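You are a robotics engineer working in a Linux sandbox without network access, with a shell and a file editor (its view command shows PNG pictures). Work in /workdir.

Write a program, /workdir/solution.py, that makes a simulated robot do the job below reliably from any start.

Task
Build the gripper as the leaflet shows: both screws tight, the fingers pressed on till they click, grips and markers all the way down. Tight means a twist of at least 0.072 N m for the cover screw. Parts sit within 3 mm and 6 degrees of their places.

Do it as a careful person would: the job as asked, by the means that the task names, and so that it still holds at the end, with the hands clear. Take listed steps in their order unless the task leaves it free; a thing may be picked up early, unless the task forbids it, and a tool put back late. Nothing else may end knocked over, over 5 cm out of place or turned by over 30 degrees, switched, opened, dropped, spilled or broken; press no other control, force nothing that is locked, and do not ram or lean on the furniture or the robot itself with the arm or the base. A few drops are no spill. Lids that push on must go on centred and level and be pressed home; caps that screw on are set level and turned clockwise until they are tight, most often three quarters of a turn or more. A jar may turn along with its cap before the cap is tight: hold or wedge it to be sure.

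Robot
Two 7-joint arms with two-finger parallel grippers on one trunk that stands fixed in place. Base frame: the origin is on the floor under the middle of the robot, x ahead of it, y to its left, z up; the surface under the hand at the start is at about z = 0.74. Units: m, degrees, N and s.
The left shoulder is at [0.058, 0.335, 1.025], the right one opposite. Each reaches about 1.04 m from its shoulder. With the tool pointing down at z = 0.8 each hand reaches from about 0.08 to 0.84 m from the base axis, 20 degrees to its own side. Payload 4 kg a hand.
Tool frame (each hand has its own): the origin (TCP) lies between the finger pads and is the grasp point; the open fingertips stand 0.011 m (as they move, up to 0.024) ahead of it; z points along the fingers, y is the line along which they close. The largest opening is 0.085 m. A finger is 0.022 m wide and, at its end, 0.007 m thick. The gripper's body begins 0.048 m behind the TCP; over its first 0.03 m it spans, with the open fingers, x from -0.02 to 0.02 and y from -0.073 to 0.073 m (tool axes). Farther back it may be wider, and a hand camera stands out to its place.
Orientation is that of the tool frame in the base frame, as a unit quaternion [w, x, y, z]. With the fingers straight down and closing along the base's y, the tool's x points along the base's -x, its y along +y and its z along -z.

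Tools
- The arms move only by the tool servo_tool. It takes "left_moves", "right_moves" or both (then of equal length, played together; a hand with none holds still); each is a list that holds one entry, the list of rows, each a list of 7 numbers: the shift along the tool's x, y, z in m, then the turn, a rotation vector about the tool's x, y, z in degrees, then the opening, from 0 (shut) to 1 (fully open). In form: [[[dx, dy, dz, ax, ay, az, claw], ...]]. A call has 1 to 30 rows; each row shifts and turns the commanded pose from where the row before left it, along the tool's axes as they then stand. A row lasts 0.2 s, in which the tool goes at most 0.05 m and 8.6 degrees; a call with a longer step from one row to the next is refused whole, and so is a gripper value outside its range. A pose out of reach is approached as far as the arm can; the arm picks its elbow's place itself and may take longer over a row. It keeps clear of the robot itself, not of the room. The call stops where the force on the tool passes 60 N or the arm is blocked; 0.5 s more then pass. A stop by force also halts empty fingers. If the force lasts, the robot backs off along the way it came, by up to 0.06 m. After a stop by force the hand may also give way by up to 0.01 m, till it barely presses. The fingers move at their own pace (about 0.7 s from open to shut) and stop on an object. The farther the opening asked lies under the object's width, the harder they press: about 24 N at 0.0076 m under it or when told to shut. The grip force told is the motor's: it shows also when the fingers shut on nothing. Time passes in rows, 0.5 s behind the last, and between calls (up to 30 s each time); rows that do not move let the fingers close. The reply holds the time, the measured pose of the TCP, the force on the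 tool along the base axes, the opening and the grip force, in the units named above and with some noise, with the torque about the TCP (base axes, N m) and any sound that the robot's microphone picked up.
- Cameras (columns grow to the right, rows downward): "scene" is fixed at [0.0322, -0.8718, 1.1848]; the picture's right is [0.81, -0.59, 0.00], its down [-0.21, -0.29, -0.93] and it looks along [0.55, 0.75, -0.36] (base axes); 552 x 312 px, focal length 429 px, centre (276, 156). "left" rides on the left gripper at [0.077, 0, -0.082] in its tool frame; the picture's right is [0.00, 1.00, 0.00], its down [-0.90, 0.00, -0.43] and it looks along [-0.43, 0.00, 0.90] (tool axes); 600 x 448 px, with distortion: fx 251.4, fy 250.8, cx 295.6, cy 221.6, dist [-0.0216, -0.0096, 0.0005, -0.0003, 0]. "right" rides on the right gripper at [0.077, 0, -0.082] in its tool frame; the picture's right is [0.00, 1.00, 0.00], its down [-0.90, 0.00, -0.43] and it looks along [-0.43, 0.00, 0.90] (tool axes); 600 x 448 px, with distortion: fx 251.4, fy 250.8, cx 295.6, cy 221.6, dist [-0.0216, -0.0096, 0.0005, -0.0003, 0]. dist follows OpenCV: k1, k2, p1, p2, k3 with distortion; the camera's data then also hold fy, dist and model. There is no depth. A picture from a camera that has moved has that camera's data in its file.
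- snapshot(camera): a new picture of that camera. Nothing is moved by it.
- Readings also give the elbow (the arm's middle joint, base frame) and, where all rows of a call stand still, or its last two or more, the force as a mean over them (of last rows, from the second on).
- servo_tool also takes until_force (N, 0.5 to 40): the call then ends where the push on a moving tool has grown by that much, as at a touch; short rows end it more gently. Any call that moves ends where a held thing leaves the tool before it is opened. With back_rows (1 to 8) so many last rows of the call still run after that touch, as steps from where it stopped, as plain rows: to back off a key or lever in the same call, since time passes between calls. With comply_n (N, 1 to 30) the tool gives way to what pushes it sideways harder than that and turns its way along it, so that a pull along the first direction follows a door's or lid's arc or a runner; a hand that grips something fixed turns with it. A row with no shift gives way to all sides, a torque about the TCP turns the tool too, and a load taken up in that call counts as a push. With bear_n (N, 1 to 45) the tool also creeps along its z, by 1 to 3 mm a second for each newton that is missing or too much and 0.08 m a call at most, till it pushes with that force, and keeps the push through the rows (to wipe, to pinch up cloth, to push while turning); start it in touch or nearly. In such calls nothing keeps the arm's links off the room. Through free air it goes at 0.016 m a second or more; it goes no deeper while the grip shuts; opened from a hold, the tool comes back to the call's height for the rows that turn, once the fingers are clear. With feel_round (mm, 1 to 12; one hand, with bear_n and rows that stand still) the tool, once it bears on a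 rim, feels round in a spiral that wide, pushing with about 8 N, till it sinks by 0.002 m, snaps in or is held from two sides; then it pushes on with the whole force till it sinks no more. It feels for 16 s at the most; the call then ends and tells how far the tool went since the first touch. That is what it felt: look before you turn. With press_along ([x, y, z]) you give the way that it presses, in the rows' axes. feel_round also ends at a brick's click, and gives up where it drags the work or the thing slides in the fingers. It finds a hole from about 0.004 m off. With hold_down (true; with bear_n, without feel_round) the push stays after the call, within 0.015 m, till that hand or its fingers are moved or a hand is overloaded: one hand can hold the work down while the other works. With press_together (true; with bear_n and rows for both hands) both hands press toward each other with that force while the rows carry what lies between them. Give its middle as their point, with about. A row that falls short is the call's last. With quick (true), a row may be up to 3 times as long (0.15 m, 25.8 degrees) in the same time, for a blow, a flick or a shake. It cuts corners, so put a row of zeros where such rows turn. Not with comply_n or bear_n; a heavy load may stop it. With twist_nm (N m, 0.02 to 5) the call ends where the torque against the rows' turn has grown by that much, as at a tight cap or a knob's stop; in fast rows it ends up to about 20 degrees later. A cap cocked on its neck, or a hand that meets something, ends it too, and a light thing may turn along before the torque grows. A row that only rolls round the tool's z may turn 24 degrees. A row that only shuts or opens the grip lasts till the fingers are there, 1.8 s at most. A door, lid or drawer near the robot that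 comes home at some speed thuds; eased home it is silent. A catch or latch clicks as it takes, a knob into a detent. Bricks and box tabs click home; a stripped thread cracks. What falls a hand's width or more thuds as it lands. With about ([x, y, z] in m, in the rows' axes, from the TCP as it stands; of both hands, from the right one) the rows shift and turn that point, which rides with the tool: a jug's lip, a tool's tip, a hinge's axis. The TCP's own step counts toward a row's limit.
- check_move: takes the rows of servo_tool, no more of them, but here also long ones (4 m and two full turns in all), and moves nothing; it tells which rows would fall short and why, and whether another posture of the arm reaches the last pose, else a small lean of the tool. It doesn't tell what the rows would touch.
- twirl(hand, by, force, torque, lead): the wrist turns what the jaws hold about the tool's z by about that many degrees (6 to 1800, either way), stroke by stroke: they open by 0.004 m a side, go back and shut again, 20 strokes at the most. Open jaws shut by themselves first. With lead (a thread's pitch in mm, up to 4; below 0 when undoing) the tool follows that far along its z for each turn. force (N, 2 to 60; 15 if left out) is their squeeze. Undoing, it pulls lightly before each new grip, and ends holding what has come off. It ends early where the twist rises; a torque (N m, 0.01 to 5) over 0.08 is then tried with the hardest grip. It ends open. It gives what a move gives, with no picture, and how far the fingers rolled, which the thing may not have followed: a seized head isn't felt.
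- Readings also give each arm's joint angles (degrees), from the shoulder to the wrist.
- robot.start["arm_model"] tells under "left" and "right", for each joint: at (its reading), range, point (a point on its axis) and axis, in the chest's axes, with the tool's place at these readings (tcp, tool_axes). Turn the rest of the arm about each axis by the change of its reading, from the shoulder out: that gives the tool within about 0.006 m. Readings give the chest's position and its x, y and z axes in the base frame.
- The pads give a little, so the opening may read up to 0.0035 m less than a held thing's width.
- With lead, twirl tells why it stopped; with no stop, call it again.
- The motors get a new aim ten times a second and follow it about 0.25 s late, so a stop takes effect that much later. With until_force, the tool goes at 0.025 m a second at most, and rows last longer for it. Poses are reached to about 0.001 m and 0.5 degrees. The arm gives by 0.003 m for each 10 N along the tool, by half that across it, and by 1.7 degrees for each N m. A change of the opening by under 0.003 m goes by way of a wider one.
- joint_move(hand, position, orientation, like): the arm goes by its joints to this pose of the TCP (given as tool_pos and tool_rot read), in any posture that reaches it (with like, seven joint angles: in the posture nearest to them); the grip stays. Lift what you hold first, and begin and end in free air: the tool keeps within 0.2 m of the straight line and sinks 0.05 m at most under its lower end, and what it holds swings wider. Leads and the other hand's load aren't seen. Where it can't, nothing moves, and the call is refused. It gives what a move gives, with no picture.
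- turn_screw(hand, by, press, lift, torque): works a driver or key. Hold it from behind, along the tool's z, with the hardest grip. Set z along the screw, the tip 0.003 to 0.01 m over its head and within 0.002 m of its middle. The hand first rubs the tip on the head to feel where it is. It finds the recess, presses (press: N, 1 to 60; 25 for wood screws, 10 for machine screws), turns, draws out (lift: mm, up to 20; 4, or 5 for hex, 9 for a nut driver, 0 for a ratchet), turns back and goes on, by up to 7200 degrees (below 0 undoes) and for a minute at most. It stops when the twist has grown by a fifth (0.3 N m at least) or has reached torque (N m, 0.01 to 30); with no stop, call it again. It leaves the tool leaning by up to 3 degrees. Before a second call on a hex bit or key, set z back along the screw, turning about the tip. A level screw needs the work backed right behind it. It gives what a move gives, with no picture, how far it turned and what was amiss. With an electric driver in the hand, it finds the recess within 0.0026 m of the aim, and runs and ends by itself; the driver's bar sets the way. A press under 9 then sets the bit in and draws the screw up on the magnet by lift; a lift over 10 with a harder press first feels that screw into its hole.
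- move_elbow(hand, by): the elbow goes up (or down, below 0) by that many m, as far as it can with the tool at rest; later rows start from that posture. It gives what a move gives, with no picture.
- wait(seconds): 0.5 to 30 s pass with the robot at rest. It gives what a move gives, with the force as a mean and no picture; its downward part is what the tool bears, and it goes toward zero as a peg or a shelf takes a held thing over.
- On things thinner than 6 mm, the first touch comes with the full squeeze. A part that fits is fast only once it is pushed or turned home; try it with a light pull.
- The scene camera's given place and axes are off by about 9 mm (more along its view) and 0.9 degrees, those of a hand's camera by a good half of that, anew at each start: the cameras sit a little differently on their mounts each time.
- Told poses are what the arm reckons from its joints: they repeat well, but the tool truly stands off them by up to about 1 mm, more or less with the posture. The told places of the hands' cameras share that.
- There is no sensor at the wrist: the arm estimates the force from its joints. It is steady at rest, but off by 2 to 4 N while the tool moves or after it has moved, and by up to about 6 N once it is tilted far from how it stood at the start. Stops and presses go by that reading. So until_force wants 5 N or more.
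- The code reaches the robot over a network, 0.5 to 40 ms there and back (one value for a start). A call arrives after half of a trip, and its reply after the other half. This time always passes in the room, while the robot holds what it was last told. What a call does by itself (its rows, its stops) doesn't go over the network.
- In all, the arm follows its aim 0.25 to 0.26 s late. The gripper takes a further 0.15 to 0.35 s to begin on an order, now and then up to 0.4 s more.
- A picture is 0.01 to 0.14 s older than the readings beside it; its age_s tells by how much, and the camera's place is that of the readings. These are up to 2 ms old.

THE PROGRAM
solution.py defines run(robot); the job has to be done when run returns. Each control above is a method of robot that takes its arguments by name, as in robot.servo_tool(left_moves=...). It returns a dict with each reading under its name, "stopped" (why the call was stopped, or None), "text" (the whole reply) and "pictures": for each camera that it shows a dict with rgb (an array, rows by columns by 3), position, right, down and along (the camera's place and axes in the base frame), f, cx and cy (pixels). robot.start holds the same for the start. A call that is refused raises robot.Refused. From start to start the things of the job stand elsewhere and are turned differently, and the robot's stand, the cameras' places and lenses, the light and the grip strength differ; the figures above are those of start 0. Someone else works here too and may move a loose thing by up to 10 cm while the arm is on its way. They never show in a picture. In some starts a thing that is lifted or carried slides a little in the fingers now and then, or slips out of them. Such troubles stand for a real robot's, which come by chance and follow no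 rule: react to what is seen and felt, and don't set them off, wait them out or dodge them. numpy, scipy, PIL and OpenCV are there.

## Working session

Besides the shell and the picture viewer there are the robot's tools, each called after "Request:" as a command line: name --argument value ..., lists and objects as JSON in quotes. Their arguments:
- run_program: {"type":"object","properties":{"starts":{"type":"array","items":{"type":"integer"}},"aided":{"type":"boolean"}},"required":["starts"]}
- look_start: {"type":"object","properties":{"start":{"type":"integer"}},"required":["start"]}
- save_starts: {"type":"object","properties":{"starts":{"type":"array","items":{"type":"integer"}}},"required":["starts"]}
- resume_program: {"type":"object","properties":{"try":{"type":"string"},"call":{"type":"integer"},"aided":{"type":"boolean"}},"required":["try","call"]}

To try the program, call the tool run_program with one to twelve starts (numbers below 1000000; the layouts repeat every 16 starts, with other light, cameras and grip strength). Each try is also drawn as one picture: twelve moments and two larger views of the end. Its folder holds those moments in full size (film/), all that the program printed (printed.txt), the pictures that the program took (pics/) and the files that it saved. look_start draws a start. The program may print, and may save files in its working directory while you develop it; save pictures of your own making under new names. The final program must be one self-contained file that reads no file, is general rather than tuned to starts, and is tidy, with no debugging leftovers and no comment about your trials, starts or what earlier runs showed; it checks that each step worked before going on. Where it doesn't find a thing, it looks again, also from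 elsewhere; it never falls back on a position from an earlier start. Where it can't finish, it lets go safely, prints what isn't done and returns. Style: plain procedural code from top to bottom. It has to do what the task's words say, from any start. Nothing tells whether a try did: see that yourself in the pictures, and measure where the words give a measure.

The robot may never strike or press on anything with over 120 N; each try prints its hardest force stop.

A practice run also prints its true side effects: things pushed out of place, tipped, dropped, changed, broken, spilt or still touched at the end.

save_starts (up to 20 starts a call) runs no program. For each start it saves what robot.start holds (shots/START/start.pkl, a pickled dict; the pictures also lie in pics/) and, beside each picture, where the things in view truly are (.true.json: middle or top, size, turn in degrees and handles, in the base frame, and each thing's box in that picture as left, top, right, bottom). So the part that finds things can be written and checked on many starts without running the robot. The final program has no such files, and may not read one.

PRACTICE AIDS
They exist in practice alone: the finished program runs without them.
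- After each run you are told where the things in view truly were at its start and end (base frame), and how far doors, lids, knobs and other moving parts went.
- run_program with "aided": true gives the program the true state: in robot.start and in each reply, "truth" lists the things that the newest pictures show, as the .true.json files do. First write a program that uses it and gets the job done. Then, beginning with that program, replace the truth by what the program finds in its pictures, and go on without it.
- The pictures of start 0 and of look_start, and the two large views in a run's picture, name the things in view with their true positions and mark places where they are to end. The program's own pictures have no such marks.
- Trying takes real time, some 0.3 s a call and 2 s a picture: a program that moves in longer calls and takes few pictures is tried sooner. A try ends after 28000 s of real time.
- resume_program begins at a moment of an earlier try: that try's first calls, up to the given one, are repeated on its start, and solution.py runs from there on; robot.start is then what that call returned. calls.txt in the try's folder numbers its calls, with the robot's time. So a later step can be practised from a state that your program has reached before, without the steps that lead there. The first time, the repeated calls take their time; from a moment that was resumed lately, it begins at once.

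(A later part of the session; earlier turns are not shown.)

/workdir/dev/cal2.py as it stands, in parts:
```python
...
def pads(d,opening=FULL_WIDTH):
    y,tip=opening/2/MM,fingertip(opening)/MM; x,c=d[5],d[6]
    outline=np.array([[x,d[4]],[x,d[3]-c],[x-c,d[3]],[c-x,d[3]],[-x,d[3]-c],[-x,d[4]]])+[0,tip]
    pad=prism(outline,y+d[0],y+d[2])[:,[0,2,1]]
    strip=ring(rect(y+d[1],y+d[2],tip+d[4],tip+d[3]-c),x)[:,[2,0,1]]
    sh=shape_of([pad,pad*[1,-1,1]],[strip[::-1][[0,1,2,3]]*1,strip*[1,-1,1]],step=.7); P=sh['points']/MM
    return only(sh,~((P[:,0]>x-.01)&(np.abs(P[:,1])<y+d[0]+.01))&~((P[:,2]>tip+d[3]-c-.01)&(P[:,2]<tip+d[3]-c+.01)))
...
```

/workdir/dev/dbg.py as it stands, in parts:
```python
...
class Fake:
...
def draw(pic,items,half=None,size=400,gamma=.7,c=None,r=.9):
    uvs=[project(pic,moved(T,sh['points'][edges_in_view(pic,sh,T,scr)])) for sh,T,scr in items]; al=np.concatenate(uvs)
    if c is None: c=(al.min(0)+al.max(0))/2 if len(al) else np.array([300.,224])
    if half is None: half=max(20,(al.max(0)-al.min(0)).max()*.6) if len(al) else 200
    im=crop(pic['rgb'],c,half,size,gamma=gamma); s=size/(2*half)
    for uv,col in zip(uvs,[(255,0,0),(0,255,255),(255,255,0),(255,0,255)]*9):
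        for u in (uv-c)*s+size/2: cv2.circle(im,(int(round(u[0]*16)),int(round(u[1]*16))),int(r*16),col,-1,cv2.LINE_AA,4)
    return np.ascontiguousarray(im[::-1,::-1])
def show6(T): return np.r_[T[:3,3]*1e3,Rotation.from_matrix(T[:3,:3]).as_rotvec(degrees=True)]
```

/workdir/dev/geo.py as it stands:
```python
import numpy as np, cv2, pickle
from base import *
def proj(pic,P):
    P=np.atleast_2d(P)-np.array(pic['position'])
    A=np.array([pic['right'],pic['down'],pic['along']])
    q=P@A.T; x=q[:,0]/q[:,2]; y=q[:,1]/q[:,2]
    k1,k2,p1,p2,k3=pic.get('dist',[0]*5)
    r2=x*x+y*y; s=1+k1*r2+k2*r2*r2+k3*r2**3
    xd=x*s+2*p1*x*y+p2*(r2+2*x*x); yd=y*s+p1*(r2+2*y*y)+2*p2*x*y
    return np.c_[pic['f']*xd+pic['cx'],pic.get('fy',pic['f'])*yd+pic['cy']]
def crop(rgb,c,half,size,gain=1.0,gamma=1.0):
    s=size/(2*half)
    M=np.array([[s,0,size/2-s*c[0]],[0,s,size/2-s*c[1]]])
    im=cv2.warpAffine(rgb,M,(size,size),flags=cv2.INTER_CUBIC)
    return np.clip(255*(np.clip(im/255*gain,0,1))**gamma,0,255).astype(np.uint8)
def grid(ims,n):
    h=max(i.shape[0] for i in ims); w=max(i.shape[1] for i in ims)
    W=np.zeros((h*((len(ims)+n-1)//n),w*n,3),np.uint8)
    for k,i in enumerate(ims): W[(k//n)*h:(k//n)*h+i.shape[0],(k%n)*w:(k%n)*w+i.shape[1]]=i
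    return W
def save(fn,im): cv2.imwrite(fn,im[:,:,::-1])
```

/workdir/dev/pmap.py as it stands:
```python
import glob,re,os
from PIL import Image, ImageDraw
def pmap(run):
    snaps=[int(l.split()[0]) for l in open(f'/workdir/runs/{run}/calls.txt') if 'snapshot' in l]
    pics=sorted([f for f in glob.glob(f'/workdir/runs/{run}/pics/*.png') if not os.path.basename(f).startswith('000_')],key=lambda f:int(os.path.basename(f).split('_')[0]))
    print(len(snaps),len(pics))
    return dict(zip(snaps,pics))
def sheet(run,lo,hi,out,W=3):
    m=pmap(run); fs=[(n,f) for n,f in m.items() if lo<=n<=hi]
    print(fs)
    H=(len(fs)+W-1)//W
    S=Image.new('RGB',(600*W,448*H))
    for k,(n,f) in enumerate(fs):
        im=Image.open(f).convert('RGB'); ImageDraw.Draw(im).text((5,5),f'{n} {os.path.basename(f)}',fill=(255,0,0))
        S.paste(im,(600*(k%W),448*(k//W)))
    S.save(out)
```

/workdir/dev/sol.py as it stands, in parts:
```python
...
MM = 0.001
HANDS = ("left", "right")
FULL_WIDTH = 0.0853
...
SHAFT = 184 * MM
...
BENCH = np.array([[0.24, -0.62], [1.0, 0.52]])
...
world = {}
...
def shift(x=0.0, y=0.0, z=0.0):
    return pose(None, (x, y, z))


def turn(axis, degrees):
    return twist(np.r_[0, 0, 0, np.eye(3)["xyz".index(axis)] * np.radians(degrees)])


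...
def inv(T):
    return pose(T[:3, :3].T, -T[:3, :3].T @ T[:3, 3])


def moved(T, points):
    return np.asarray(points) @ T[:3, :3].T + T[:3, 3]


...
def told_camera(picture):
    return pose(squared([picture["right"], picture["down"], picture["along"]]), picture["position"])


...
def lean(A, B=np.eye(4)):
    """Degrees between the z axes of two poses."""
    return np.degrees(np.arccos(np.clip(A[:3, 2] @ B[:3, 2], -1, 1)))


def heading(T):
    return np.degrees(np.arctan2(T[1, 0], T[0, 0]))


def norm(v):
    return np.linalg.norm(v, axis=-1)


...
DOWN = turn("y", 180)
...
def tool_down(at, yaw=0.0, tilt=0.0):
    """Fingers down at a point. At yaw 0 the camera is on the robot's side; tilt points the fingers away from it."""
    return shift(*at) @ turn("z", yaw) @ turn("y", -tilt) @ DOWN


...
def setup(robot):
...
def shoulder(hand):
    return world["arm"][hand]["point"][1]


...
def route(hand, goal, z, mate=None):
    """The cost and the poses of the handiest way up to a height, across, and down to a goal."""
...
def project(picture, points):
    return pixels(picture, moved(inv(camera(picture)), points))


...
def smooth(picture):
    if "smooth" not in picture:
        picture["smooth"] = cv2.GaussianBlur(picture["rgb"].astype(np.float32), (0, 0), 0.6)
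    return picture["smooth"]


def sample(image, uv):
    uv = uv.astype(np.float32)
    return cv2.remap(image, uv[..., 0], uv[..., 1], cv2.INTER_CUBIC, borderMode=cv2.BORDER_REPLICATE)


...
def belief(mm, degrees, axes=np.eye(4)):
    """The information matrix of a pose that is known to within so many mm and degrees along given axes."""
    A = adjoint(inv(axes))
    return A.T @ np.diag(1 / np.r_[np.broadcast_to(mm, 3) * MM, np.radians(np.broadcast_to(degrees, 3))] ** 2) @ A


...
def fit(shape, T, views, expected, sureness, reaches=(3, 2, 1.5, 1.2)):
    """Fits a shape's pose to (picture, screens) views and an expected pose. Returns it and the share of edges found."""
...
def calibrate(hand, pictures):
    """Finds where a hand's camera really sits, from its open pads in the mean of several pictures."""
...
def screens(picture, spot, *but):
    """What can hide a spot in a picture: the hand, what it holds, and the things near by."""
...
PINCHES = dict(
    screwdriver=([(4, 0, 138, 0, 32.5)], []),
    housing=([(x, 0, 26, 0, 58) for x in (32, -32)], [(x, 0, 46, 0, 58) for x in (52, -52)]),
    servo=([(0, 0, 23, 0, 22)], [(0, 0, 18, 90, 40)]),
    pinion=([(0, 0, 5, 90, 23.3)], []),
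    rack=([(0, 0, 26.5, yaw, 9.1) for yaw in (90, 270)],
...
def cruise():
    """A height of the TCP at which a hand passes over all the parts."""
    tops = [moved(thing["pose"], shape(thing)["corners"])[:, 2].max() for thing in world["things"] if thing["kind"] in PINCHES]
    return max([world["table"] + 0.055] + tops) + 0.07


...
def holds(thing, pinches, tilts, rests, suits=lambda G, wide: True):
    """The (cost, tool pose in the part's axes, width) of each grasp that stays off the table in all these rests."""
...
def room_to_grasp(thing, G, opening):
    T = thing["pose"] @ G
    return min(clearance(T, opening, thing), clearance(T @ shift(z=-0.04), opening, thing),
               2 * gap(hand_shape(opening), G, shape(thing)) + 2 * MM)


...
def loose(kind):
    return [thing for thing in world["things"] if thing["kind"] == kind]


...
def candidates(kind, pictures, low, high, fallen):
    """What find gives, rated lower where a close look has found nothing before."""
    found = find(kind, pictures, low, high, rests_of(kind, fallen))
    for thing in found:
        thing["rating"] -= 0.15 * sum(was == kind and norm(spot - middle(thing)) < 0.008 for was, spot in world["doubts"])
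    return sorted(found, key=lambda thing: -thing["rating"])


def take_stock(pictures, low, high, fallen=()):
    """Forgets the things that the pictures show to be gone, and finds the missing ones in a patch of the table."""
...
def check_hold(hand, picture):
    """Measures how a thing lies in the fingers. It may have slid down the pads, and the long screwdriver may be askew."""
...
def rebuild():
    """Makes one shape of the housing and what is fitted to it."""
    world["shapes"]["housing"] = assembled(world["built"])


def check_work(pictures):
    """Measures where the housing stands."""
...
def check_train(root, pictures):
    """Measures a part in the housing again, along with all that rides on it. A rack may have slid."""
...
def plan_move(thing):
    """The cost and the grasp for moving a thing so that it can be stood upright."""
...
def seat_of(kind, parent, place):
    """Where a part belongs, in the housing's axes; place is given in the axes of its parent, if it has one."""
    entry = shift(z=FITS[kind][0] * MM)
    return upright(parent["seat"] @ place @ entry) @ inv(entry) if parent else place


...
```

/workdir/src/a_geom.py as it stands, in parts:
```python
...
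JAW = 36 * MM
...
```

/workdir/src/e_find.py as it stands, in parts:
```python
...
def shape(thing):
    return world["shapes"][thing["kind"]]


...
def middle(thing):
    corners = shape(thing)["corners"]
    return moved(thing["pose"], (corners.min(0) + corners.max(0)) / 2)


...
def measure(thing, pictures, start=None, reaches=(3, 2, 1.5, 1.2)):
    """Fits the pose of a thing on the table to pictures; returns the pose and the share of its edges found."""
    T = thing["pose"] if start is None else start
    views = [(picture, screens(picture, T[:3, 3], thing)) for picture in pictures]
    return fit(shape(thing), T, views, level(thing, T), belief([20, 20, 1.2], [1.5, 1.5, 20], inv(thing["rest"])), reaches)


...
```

```bash
cd /workdir/dev; cat > rp.py <<'E'
from dbg import *
from pmap import pmap
from PIL import Image
def load(f,opening=FULL_WIDTH):
    p=json.load(open(f[:-4]+'.json')); p['rgb']=np.array(Image.open(f).convert('RGB')); h=f[:-4].split('_')[-1]
    for k in('position','right','down','along'): p[k]=np.array(p[k])
    p.update(hand=h,opening=opening,load=None,tool=told_camera(p)@inv(world['told_mount'][h])); return p
def begin(run,s):
    setup(Fake(pickle.load(open(f'/workdir/shots/{s}/start.pkl','rb')))); m=pmap(run)
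    pics=[load(f) for f in list(m.values())[:12]]
    for h in HANDS: calibrate(h,[p for p in pics if p['hand']==h])
    return m,pics
E
python - <<'E'
from rp import *
m,_=begin('053_start34',34)
for n in (315,317,324,329,334,339,346): print(n,show6(load(m[n])['tool']))
for h in HANDS: print(h,show6(inv(world['told_mount'][h])@world['mount'][h]))
tiles=[]
sh=world['shapes']['screwdriver']
for yaw in (90,270):
  for dz in (0,):
    p=load(m[324],.029); th=dict(kind='screwdriver',in_hand=inv(tool_down((0,0,SHAFT),yaw)),rest=np.eye(4)); world['held']['left']=th; p['load']=th
    exp=p['tool']@th['in_hand']; scr=screens(p,p['tool'][:3,3],th)
    tiles.append(draw(p,[(sh,exp,scr)],size=600))
    check_hold('left',p); print(yaw,show6(th['in_hand']@tool_down((0,0,SHAFT),yaw)), th['in_hand'][:3,3]*1e3)
    tiles.append(draw(p,[(sh,p['tool']@th['in_hand'],scr)],size=600))
    views=[(p,scr)]; pads=p['tool']@shift(z=.02)
    for dz in range(-12,13,3):
        e=p['tool']@shift(z=dz*MM)@inv(tool_down((0,0,SHAFT),yaw))
        T,s=max([fit(sh,pads@turn('x',a)@turn('y',b)@inv(pads)@e,views,e,belief((1.5,.5,2),(2,2,.5),inv(e)@pads)) for a in (0,-1.5,1.5) for b in (0,-1.5,1.5)],key=lambda r:r[1])
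        print('  ',dz,(inv(p['tool'])@T)[:3,3]*1e3,round(s,2))
cv2.imwrite('../v/d34.png',np.vstack([np.hstack(tiles[:2]),np.hstack(tiles[2:])])[...,::-1])
m,_=begin('053_start32',32)
for n in (655,658,663,666,672,674,676,680,682): print(n,show6(load(m[n])['tool']), lean(load(m[n])['tool'],DOWN))
E
```

```text
69 69
315 [ 420.52 -115.18  997.51 -126.69  127.77    0.35]
317 [423.97   0.48 992.13  94.24  -0.99   0.33]
324 [ 348.79  -69.99 1020.24  179.93    0.3     0.43]
329 [ 349.92  -68.51 1019.21  179.31   -0.51   -3.  ]
334 [ 348.54  -67.48 1019.5   179.32   -0.52   -2.98]
339 [ 349.27  -67.85 1019.57  179.79    0.3    -2.84]
346 [420.82 -69.45 985.6   92.72  -1.47  -1.34]
left [-2.53 -2.02  2.18  0.23 -0.06 -0.37]
right [-1.62  4.58  0.96  0.21  0.11  0.08]
90 [-0.37  0.06  0.28  0.32  1.87 -0.01] [  5.64  -0.96 184.18]
   -12 [ -5.09  -2.32 171.17] 0.34
   -9 [  3.69  -0.9  174.69] 0.36
   -6 [  5.47  -1.06 178.09] 0.46
   -3 [  4.97  -1.09 180.37] 0.49
   0 [  5.64  -0.96 184.18] 0.57
   3 [ -0.    -1.03 185.7 ] 0.58
   6 [ -1.2   -2.78 190.44] 0.57
   9 [ -4.59  -2.47 193.53] 0.59
   12 [ -6.76  -2.4  198.02] 0.58
270 [-0.37  0.06  0.28  0.32  1.87 -0.01] [  5.63  -0.96 184.18]
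   -12 [ -5.12  -2.33 171.18] 0.34
   -9 [  4.1   -0.92 174.75] 0.38
   -6 [  5.44  -1.07 177.96] 0.46
   -3 [  5.06  -1.07 180.21] 0.49
   0 [  5.63  -0.96 184.18] 0.57
   3 [  0.01  -1.03 185.7 ] 0.58
   6 [ -2.38  -2.7  190.73] 0.58
   9 [ -4.59  -2.47 193.53] 0.59
   12 [ -6.76  -2.4  198.05] 0.58
186 186
655 [ 423.16 -134.92  833.25  -59.39 -169.47   -0.1 ] 0.4327433721815903
658 [ 422.89 -135.23  770.91   59.53  169.79   -0.67] 0.43480189116087126
663 [ 289.33 -132.89  930.21 -126.96  127.52    0.06] 0.06572743562153077
666 [ 329.15 -134.2   880.26 -126.44  126.82    0.89] 1.08008681100943
672 [ 331.1  -135.96  843.3  -126.7   126.66    0.91] 1.027235955644009
674 [ 331.79 -137.34  843.12 -126.6   126.53    1.16] 1.2522187629062156
676 [ 332.08 -139.56  843.2  -126.58  126.48    1.21] 1.3095599669290028
680 [ 330.27 -140.34  875.82 -126.64  126.56    0.93] 1.1262679324609015
682 [ 364.96 -139.35  930.31 -126.64  126.59    0.94] 1.114954647433939
```

View /workdir/v/d34.png

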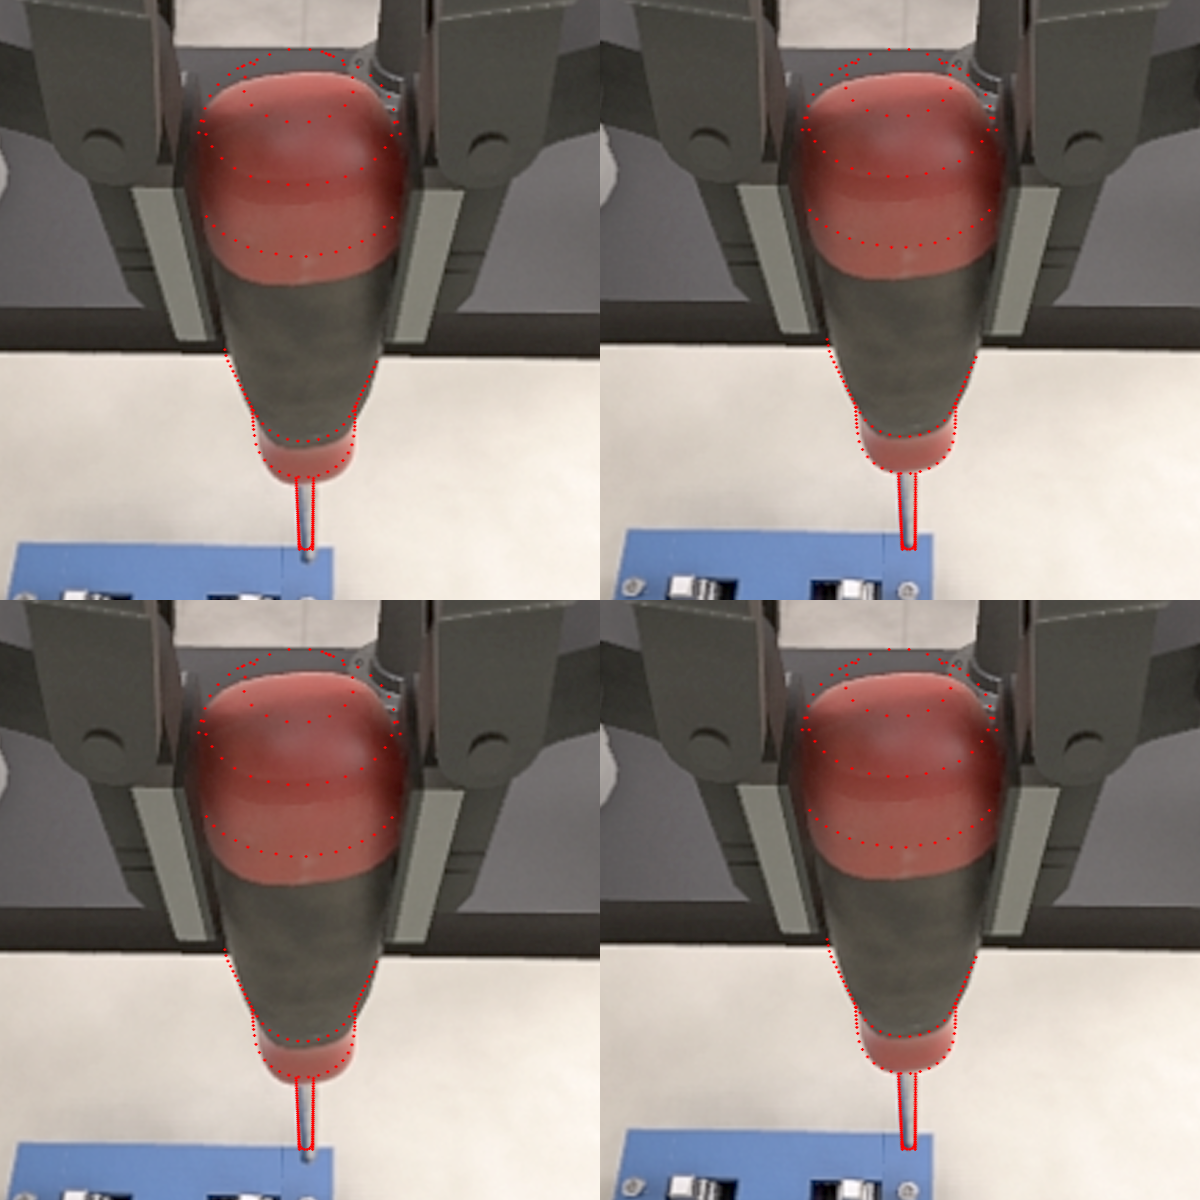

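```bash
cd /workdir/dev; grep -n "JAW\b" ../src/a_geom.py; sed -n '/^def screens/,/^def /p;/^def measure/,/^def /p' ../src/e_find.py; python - <<'E'
from rp import *
m,_=begin('053_start32',32)
work=dict(kind='housing',pose=shift(.329,-.08,.739)@turn('z',90),rest=np.eye(4)); world['things']=[work]
B=world['built']
def put(kind,parent,place):
    p=dict(kind=kind,seat=seat_of(kind,parent,place),root=parent['root'] if parent else len(B)); B.append(p); return p
sv=put('servo',None,shift(z=8.05*MM)); put('pinion',sv,shift(z=34.1*MM))
racks=[put('rack',None,turn('z',y)@shift(-JAW,0,42.3*MM)) for y in (0,180)]
put('cover',None,shift(z=52.7*MM))
fs=[put('finger',r,shift(z=19.4*MM)) for r in racks]
for f in fs: put('grip',f,shift(2.23*MM,0,36*MM))
rebuild(); tiles=[]
for n in (655,663,666,672,674,676,680,682):
    p=load(m[n],.04 if n==655 else .026 if n>676 else .016)
    try: check_work([p])
    except Trouble as t: print(t); world['things']=[work]
    s=measure(work,[p])[1]
    for r in racks: check_train(r['root'],[p])
    print(n,show6(work['pose']),round(s,2),[r['seat'][:2,3]*1e3 for r in racks], 'tool',show6(inv(work['pose'])@p['tool'])[:3])
    tiles.append(draw(p,[(shape(work),work['pose'],screens(p,middle(work),work))],size=450,half=110,c=np.array([296.,290])))
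cv2.imwrite('../v/d32.png',np.vstack([np.hstack(tiles[:4]),np.hstack(tiles[4:])])[...,::-1])
E
```

```text
14:JAW = 36 * MM
def screens(picture, spot, *but):
    """What can hide a spot in a picture: the hand, what it holds, and the things near by."""
    found = [own_hand(picture)]
    if picture["load"] and apart([picture["load"]], *but):
        found.append((shape(picture["load"])["hull"], picture["tool"] @ picture["load"]["in_hand"]))
    return found + [(shape(thing)["hull"], thing["pose"]) for thing in apart(world["things"], *but)
                    if norm(middle(thing) - spot) < 0.07 + np.abs(shape(thing)["corners"]).max()]


def dot(radius):
def measure(thing, pictures, start=None, reaches=(3, 2, 1.5, 1.2)):
    """Fits the pose of a thing on the table to pictures; returns the pose and the share of its edges found."""
    T = thing["pose"] if start is None else start
    views = [(picture, screens(picture, T[:3, 3], thing)) for picture in pictures]
    return fit(shape(thing), T, views, level(thing, T), belief([20, 20, 1.2], [1.5, 1.5, 20], inv(thing["rest"])), reaches)


def find(kind, pictures, low, high, rests):
186 186
655 [329.31 -80.45 738.29   0.02   0.05  90.1 ] 0.68 [array([-35.96,  -0.33]), array([35.9 , -0.05])] tool [-54.66 -93.67  95.01]
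663 [329.02 -77.75 737.58   0.06  -0.09  90.1 ] 0.73 [array([-37.12,  -0.13]), array([28.81, -0.  ])] tool [-54.75  39.74 192.73]
666 [328.69 -78.46 738.07   0.06  -0.01  90.31] 0.66 [array([-38.21,  -0.26]), array([35.32, -0.32])] tool [-55.63  -0.08 142.23]
672 [327.75 -78.31 737.73  -0.03  -0.03  91.09] 0.53 [array([-34.59,   0.13]), array([35.28, -0.05])] tool [-57.7   -2.32 105.57]
674 [327.9  -78.71 737.9   -0.03   0.03  90.85] 0.63 [array([-32.98,   0.01]), array([35.13,  0.07])] tool [-58.76  -3.01 105.18]
676 [327.74 -78.17 737.84   0.04  -0.01  90.98] 0.6 [array([-35.81,  -0.08]), array([34.82, -0.02])] tool [-61.39  -3.26 105.39]
680 [328.04 -78.7  738.14  -0.03  -0.01  91.06] 0.77 [array([-34.48,  -0.09]), array([34.44, -0.07])] tool [-61.68  -1.16 137.68]
682 [327.84 -78.34 738.26   0.05   0.04  90.75] 0.83 [array([-34.29,  -0.37]), array([34.44, -0.07])] tool [-61.47 -36.13 192.09]
```

View /workdir/v/d32.png

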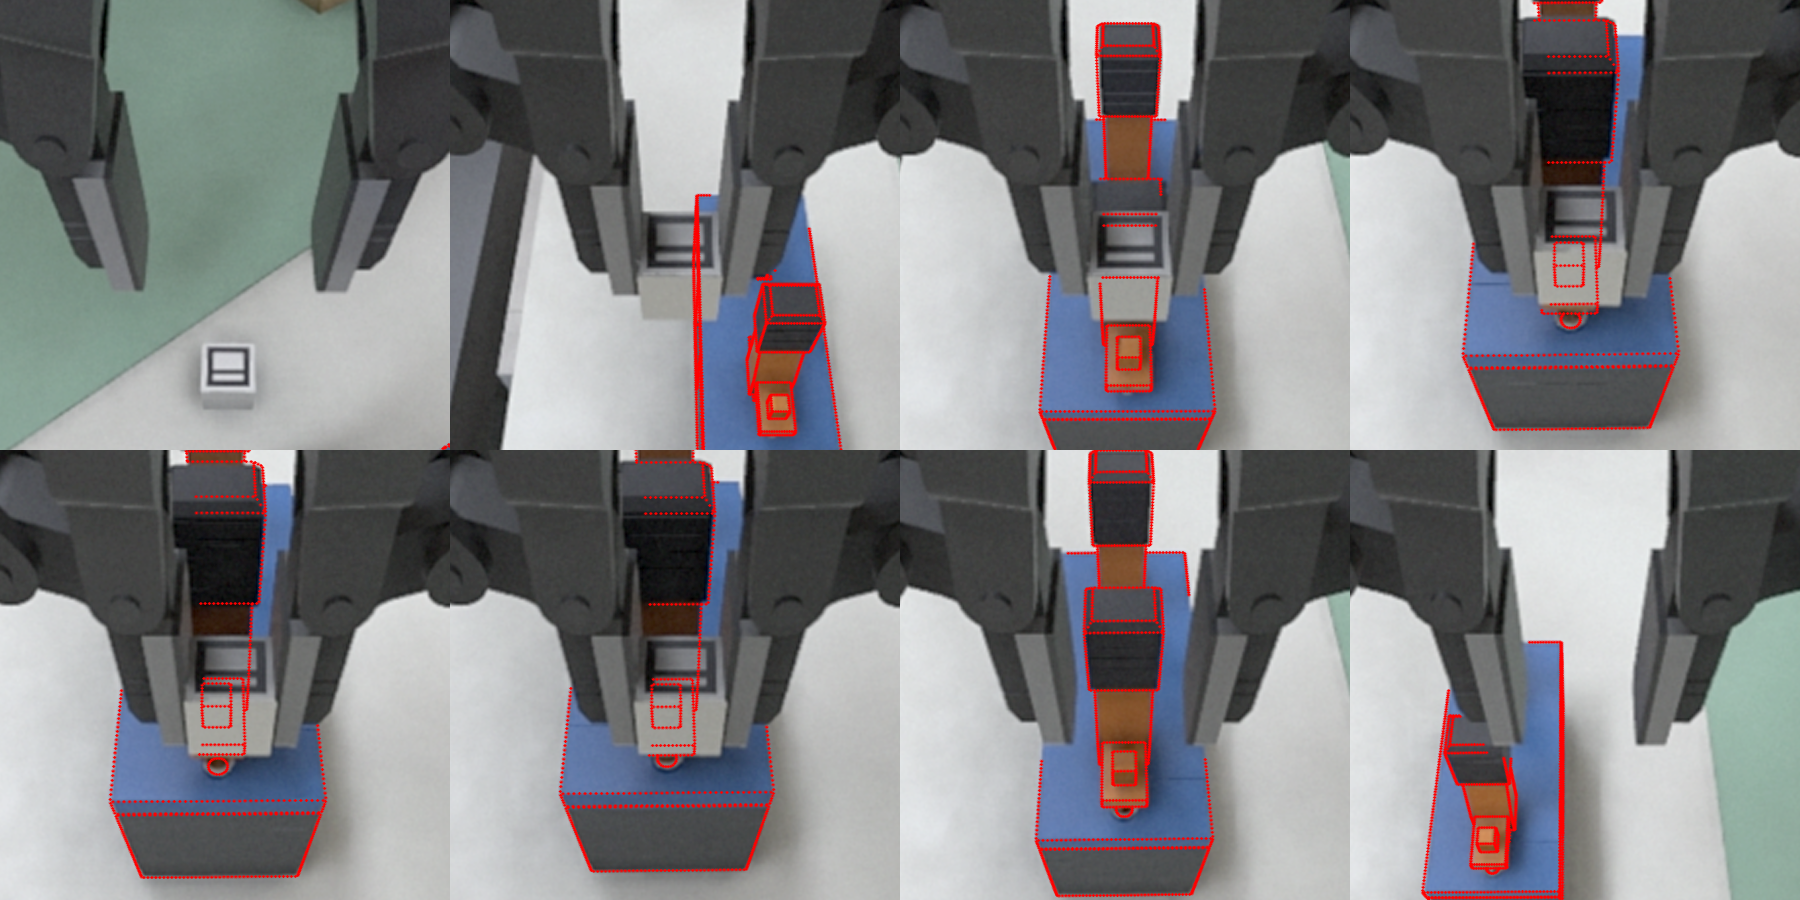

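```bash
cd /workdir/dev; python - <<'E'
from rp import *
for f in glob.glob('/workdir/shots/33/pics/*.true.json'):
    d=json.load(open(f)); d=d if isinstance(d,list) else d.get('things',d)
    print(f,[(t['name'],t['centre'],t['yaw']) for t in d if 'grip' in t['name'] and 'gripper' not in t['name'] or 'leaf' in t['name']])
m,pics=begin('053_start33',33)
take_stock(pics,*BENCH)
pickle.dump(world['things'],open('things33.pkl','wb'))
for t in world['things']: print(t['kind'],show6(t['pose']))
print([(t['kind'],show6(t['pose'])) for t in pickle.load(open('found1.pkl','rb')) if t['kind'] in('grip','leaflet')])
print([shoulder(h) for h in HANDS], world['arm']['left']['range'].T)
g=max(loose('grip'),key=lambda t:t['pose'][0,3])
print(plan_move(g))
for c,G,w in holds(g,sum(PINCHES['grip'],[]),range(-75,76,15),[g['rest'],np.eye(4)]):
    T=g['pose']@G
    d=[norm((T@shift(z=-.31))[:3,3]-shoulder(h)) for h in HANDS]
    if min(d)<.78: print(round(c,1),round(lean(T,DOWN)),round(np.degrees(np.arctan2(T[1,2],T[0,2]))),np.round(d,3),round(room_to_grasp(g,G,w+.012)*1e3,1),[(route(h,T@shift(z=-.065),cruise())[0],route(h,T,cruise())[0]) for h in HANDS])
E
```

```text
/workdir/shots/33/pics/000_scene.true.json [('finger grip', [0.905, 0.088, 0.752], -150.0), ('finger grip', [0.729, -0.066, 0.752], 90.0)]
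/workdir/shots/33/pics/000_right.true.json [('finger grip', [0.905, 0.088, 0.752], -150.0), ('finger grip', [0.729, -0.066, 0.752], 90.0)]
/workdir/shots/33/pics/000_left.true.json [('finger grip', [0.905, 0.088, 0.752], -150.0), ('finger grip', [0.729, -0.066, 0.752], 90.0)]
378 378
leaflet [ 829.99 -156.54  739.37    1.2    -2.47   -0.05]
housing [ 495.79 -166.27  740.12   -2.38    0.02  169.95]
cover [490.77 108.44 739.    -1.61  -1.41 115.79]
screwdriver [ 644.84 -482.94  745.9   -18.02   85.49   17.96]
block [ 628.62 -301.2   740.68   -0.71   -0.65   89.94]
servo [621.06  93.83 739.3    0.22   0.34  41.99]
finger [ 762.92 -274.46  740.68   -0.3    -0.23   44.  ]
finger [689.09 149.55 739.35   0.6   -0.46 -72.19]
pinion [724.35  31.3  738.51  -0.23  -1.08  12.38]
grip [728.97 -66.87 739.64  -0.67  -0.27  91.87]
grip [899.23  87.61 738.83  -0.37  -0.24   1.21]
rack [ 532.39 -476.67  739.53   -0.44    0.15   64.86]
rack [626.08 -86.28 739.2    1.46  -1.59 -13.24]
marker [ 623.58 -213.48  740.36    0.46   -0.78   42.45]
marker [ 739.81 -226.02  739.61    0.18    0.98   26.89]
screw [ 712.49 -125.99  738.81    0.86   -1.      5.14]
screw [642.44 -54.53 738.83  -0.24  -0.38   6.96]
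[('leaflet', array([ 831.74, -154.15,  736.75,    1.35,   -2.56,    0.26])), ('grip', array([729.26, -66.02, 739.01,  -0.99,  -0.52,  91.17])), ('grip', array([905.02,  88.35, 738.6 ,  -0.02,  -1.12,  33.54]))]
[array([0.06, 0.34, 1.02]), array([ 0.06, -0.33,  1.02])] [[-175. -126. -175.    2. -175. -117. -175.]
 [ 175.  126.  175.  145.  175.  117.  175.]]
(inf, None)
2.8 60 1 [0.62 0.7 ] -18.9 [(inf, inf), (np.float64(2.260131531538406), inf)]
2.2 45 1 [0.66 0.74] -18.5 [(np.float64(2.212458974756154), inf), (np.float64(4.63872412585144), inf)]
1.6 30 1 [0.72 0.79] -18.1 [(inf, inf), (inf, inf)]
1.6 30 1 [0.72 0.79] -18.1 [(inf, inf), (inf, inf)]
2.9 45 1 [0.66 0.74] -18.4 [(np.float64(3.7252726110748897), inf), (inf, inf)]
```

```bash
cd /workdir/dev; grep -n snapshot ../runs/053_start33/calls.txt | awk '$2>1185 && $2<1230' ; grep -n "leaflet" ../src/c_shapes.py; sed -n '/^def find/,$p' ../src/e_find.py; python - <<'E'
from rp import *
m,pics=begin('053_start33',33)
ths=pickle.load(open('things33.pkl','rb'))
ns=[int(l.split()[0]) for l in open('/workdir/runs/053_start33/calls.txt') if 'snapshot' in l and 1189<float(l.split()[1])<1226]
print(ns); tiles=[]
for grp in (ns[:4],ns[4:8]):
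    world['things']=[t for t in ths if t['kind']=='leaflet']
    ps=[load(m[n]) for n in grp]; spot=np.array([.9,.088])
    f=candidates('grip',ps,spot-.17,spot+.17,True)
    for t in f[:3]: print(show6(t['pose']),t['rating'])
    world['things'].append(f[0]); print(plan_move(f[0])[0])
    tiles+=[draw(p,[(shape(f[0]),f[0]['pose'],[])],size=400,half=40) for p in ps]
    tiles2=[cv2.resize(p['rgb'],(400,300)) for p in ps]
cv2.imwrite('../v/d33.png',np.vstack([np.hstack(tiles[:4]),np.hstack(tiles2)])[...,::-1])
E
```

```text
655:655 1186.8 s snapshot
657:657 1187.9 s snapshot
661:661 1196.3 s snapshot
663:663 1199.5 s snapshot
665:665 1202.2 s snapshot
667:667 1205.5 s snapshot
672:672 1215.5 s snapshot
674:674 1218.3 s snapshot
676:676 1220.9 s snapshot
678:678 1224.2 s snapshot
147:        leaflet=dict(shape_of([prism(np.array([[0, 0], [195, 0], [153, 265]]), -210, 210)[:, [0, 2, 1]]],
def find(kind, pictures, low, high, rests):
    """New things of a kind within a patch of the table, the likeliest first."""
    maps = [(picture, unexplained(picture)) for picture in pictures]
    options = [(match, T, rest) for rest in rests for match, T in guesses(kind, rest, maps, low, high)]
    tried, found = [], []
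    for match, T, rest in sorted(options, key=lambda option: -option[0]):
        near = [S for S in tried if norm(T[:3, 3] - S[:3, 3]) < 0.03]
        if len(tried) < 14 and len(near) < 4 and all(norm(T[:3, 3] - S[:3, 3]) > 0.004 or angle(S, T) > 25 for S in near):
            tried.append(T)
            thing = dict(kind=kind, pose=T, rest=rest)
            views = best_views(maps, moved(T, shape(thing)["probes"][0]))
            thing["pose"], support = measure(thing, views)
            free = 1 if kind == "leaflet" else standing_free(thing, [pair for pair in maps if any(pair[0] is one for one in views)])
            thing["rating"] = (match + support) / 2 * min(1, 0.4 + free) - 0.03 * (rest is not rests[0])
            found.append(thing)
    distinct = []
    for thing in sorted(found, key=lambda thing: -thing["rating"]):
        if all(distance(shape(one)["hull"], moved(inv(one["pose"]) @ thing["pose"], shape(thing)["probes"])).min() > 0.004
               for one in distinct):
            distinct.append(thing)
    return distinct
378 378
[661, 663, 665, 667, 672, 674, 676, 678]
[903.59  87.7  761.86 -45.   173.44  -0.05] 0.6614020796952826
[939.48  91.4  744.91  14.53 -89.08  15.27] 0.12692233766193015
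[812.24 -14.17 746.7  111.07 -31.98 107.19] 0.0700062082104857
5.629389645400389
[903.82  87.79 761.7  -46.05 173.3   -0.33] 0.7108996560293583
[934.32  80.83 746.87  41.83 -82.44  41.39] 0.07596633767865348
[817.81 -74.86 738.55   0.21   0.05  26.52] 0.04784195337032372
3.3421550008066525
```

View /workdir/v/d33.png

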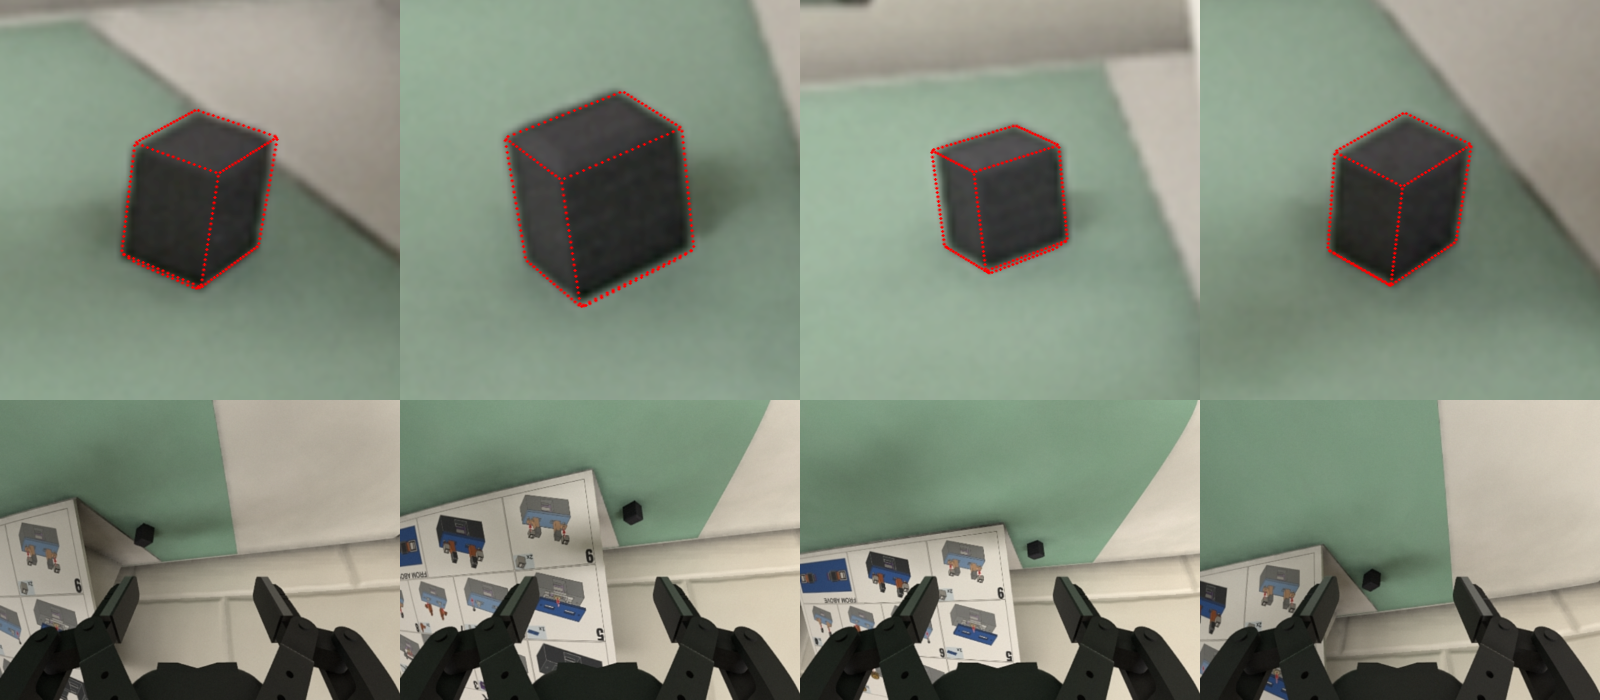

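```bash
cd /workdir/dev; sed -n '/^def rests_of/,/^def find/p' ../src/e_find.py; grep -n "grip=\|marker=" -A2 ../src/c_shapes.py; python - <<'E'
from rp import *
def ratio(p,T,h):
    c=moved(T,np.array([[(x*MM,y*MM,h) for x in(-.5,.5) for y in(-.5,.5)]])); r=moved(T,np.array([[(x*MM,y*MM,h) for x,y in RIM]]))
    return sample(smooth(p),project(p,c)).mean()/np.median(sample(smooth(p),project(p,r)).mean(2))
for run,s in (('053_start32',32),('053_start33',33)):
    m,_=begin(run,s); n_done=0
    for n,f in m.items():
        if n<560: continue
        p=load(f,.04); T=p['tool']
        if not(.825<T[2,3]<.842 and lean(T,DOWN)<3): continue
        for kind in('grip','marker'):
            th=dict(kind=kind,rest=np.eye(4)); h=shape(th)['corners'][:,2].max()
            RIM=[(7.9,0),(-7.9,0),(0,7.9),(0,-7.9)] if kind=='marker' else [(6.5,0),(-6.5,0),(0,8.5),(0,-8.5)]
            b=max([measure(th,[p],shift(*T[:2,3],.739)@turn('z',heading(T)+y)@shift(x*MM)) for y in(0,90) for x in(0,3,-3)],key=lambda r:r[1])
            if b[1]>.55: print(s,n,kind,round(b[1],2),'ratio %.2f'%ratio(p,b[0],h))
        n_done+=1
        if n_done>14: break
m,_=begin('053_start32',32)
RIM=[(7.9,0),(-7.9,0),(0,7.9),(0,-7.9)]
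for n in (680,682):
    p=load(m[n],.026); world['things']=[]
    f=candidates('marker',[load(m[k],.026) for k in (680,682)],np.array([.28,-.35]),np.array([.38,-.2]),False)
    print(n,show6(f[0]['pose']),f[0]['rating'],ratio(p,f[0]['pose'],.018))
m,_=begin('053_start33',33); world['things']=[t for t in pickle.load(open('things33.pkl','rb')) if t['kind']=='leaflet']
ps=[load(m[n]) for n in (661,663,665,667)]; spot=np.array([.9,.088]); RIM=[(6.5,0),(-6.5,0),(0,8.5),(0,-8.5)]
f=candidates('grip',ps,spot-.17,spot+.17,False); print(show6(f[0]['pose']),f[0]['rating'],[ratio(p,f[0]['pose'],.024) for p in ps])
E
```

```text
def rests_of(kind, fallen=True):
    """The poses in which a thing can rest on the table, the usual one first."""
    if kind == "screwdriver" or not fallen or kind == "housing" and world["built"]:
        return [LYING if kind == "screwdriver" else np.eye(4)]
    model, rests = world["shapes"][kind], [np.eye(4)]
    corners = model["corners"]
    inner = np.stack(np.meshgrid(*np.linspace(corners.min(0), corners.max(0), 25).T), -1).reshape(-1, 3)
    centre, faces = inner[distance(model["hull"], inner) < 0].mean(0), spatial.ConvexHull(corners).equations
    for face in sorted(faces, key=lambda face: abs(face[1]) - face[:3] @ centre - face[3]):
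        rest = pose(Rotation.align_vectors([-UP], [face[:3]])[0].as_matrix(), -face[3] * UP)
        foot = centre - face[:3] * (face[:3] @ centre + face[3])
        sides = faces[faces[:, :3] @ face[:3] < 0.9999]
        inward = -((sides[:, :3] @ foot + sides[:, 3]) / norm(np.cross(sides[:, :3], face[:3])).clip(min=1e-6)).max()
        turns, reversible = KINDS[kind][1], kind in ("pinion", "cover")
        new = all(lean(inv(rest @ turn("z", 360 * k / turns)), inv(one)) > 16 for one in rests for k in range(turns))
        if new and inward > 0.04 * norm(foot - centre) and not (reversible and lean(rest) > 170):
            rests.append(rest)
    return rests


def level(thing, T):
    """The pose that a thing would have if it rested level on the table."""
    rest = thing["rest"]
    at = T @ inv(rest)
    return shift(at[0, 3], at[1, 3], world["table"]) @ turn("z", heading(at)) @ rest


def measure(thing, pictures, start=None, reaches=(3, 2, 1.5, 1.2)):
    """Fits the pose of a thing on the table to pictures; returns the pose and the share of its edges found."""
    T = thing["pose"] if start is None else start
    views = [(picture, screens(picture, T[:3, 3], thing)) for picture in pictures]
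    return fit(shape(thing), T, views, level(thing, T), belief([20, 20, 1.2], [1.5, 1.5, 20], inv(thing["rest"])), reaches)


def find(kind, pictures, low, high, rests):
170:        grip=shape_of(capped(-8, 8, -10, 10, 0, 23.9, 2)),
171:        marker=shape_of([box(-9, 9, -9, 9, 0, 18.1)], [ring(rect(-7.16, 7.16, -7.16, 7.16), 18.1),
172-                        ring(rect(-5.17, -2.97, -5.17, 5.17), 18.1), ring(rect(-1.09, 5.17, -5.17, 5.17), 18.1)]))
173-
186 186
32 618 grip 0.74 ratio 1.30
32 646 marker 0.7 ratio 1.30
32 650 grip 0.61 ratio 0.93
32 650 marker 0.83 ratio 1.03
32 655 grip 0.59 ratio 1.19
32 655 marker 0.86 ratio 0.99
32 685 grip 0.66 ratio 1.84
32 685 marker 0.83 ratio 1.01
32 700 marker 0.94 ratio 1.01
32 716 grip 0.67 ratio 1.45
32 716 marker 0.92 ratio 1.00
32 732 grip 0.66 ratio 0.98
32 732 marker 0.89 ratio 1.06
32 748 grip 0.63 ratio 1.47
32 748 marker 0.87 ratio 1.03
32 766 grip 0.61 ratio 0.92
32 766 marker 0.92 ratio 1.03
32 784 grip 0.59 ratio 1.40
32 784 marker 0.92 ratio 1.03
32 802 marker 0.93 ratio 1.02
32 822 marker 0.91 ratio 1.02
32 837 marker 0.75 ratio 1.26
378 378
33 630 grip 0.67 ratio 1.15
186 186
680 [ 337.67 -226.39  739.4    -1.08    1.62   39.72] 0.5587477855233675 0.341948
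682 [ 337.67 -226.39  739.4    -1.08    1.62   39.72] 0.5587477855233675 0.29033956
378 378
[904.14  87.7  739.26   0.59   0.15  28.61] 0.6273797032404159 [np.float32(0.55793864), np.float32(0.6110153), np.float32(0.6298323), np.float32(0.6099602)]
```

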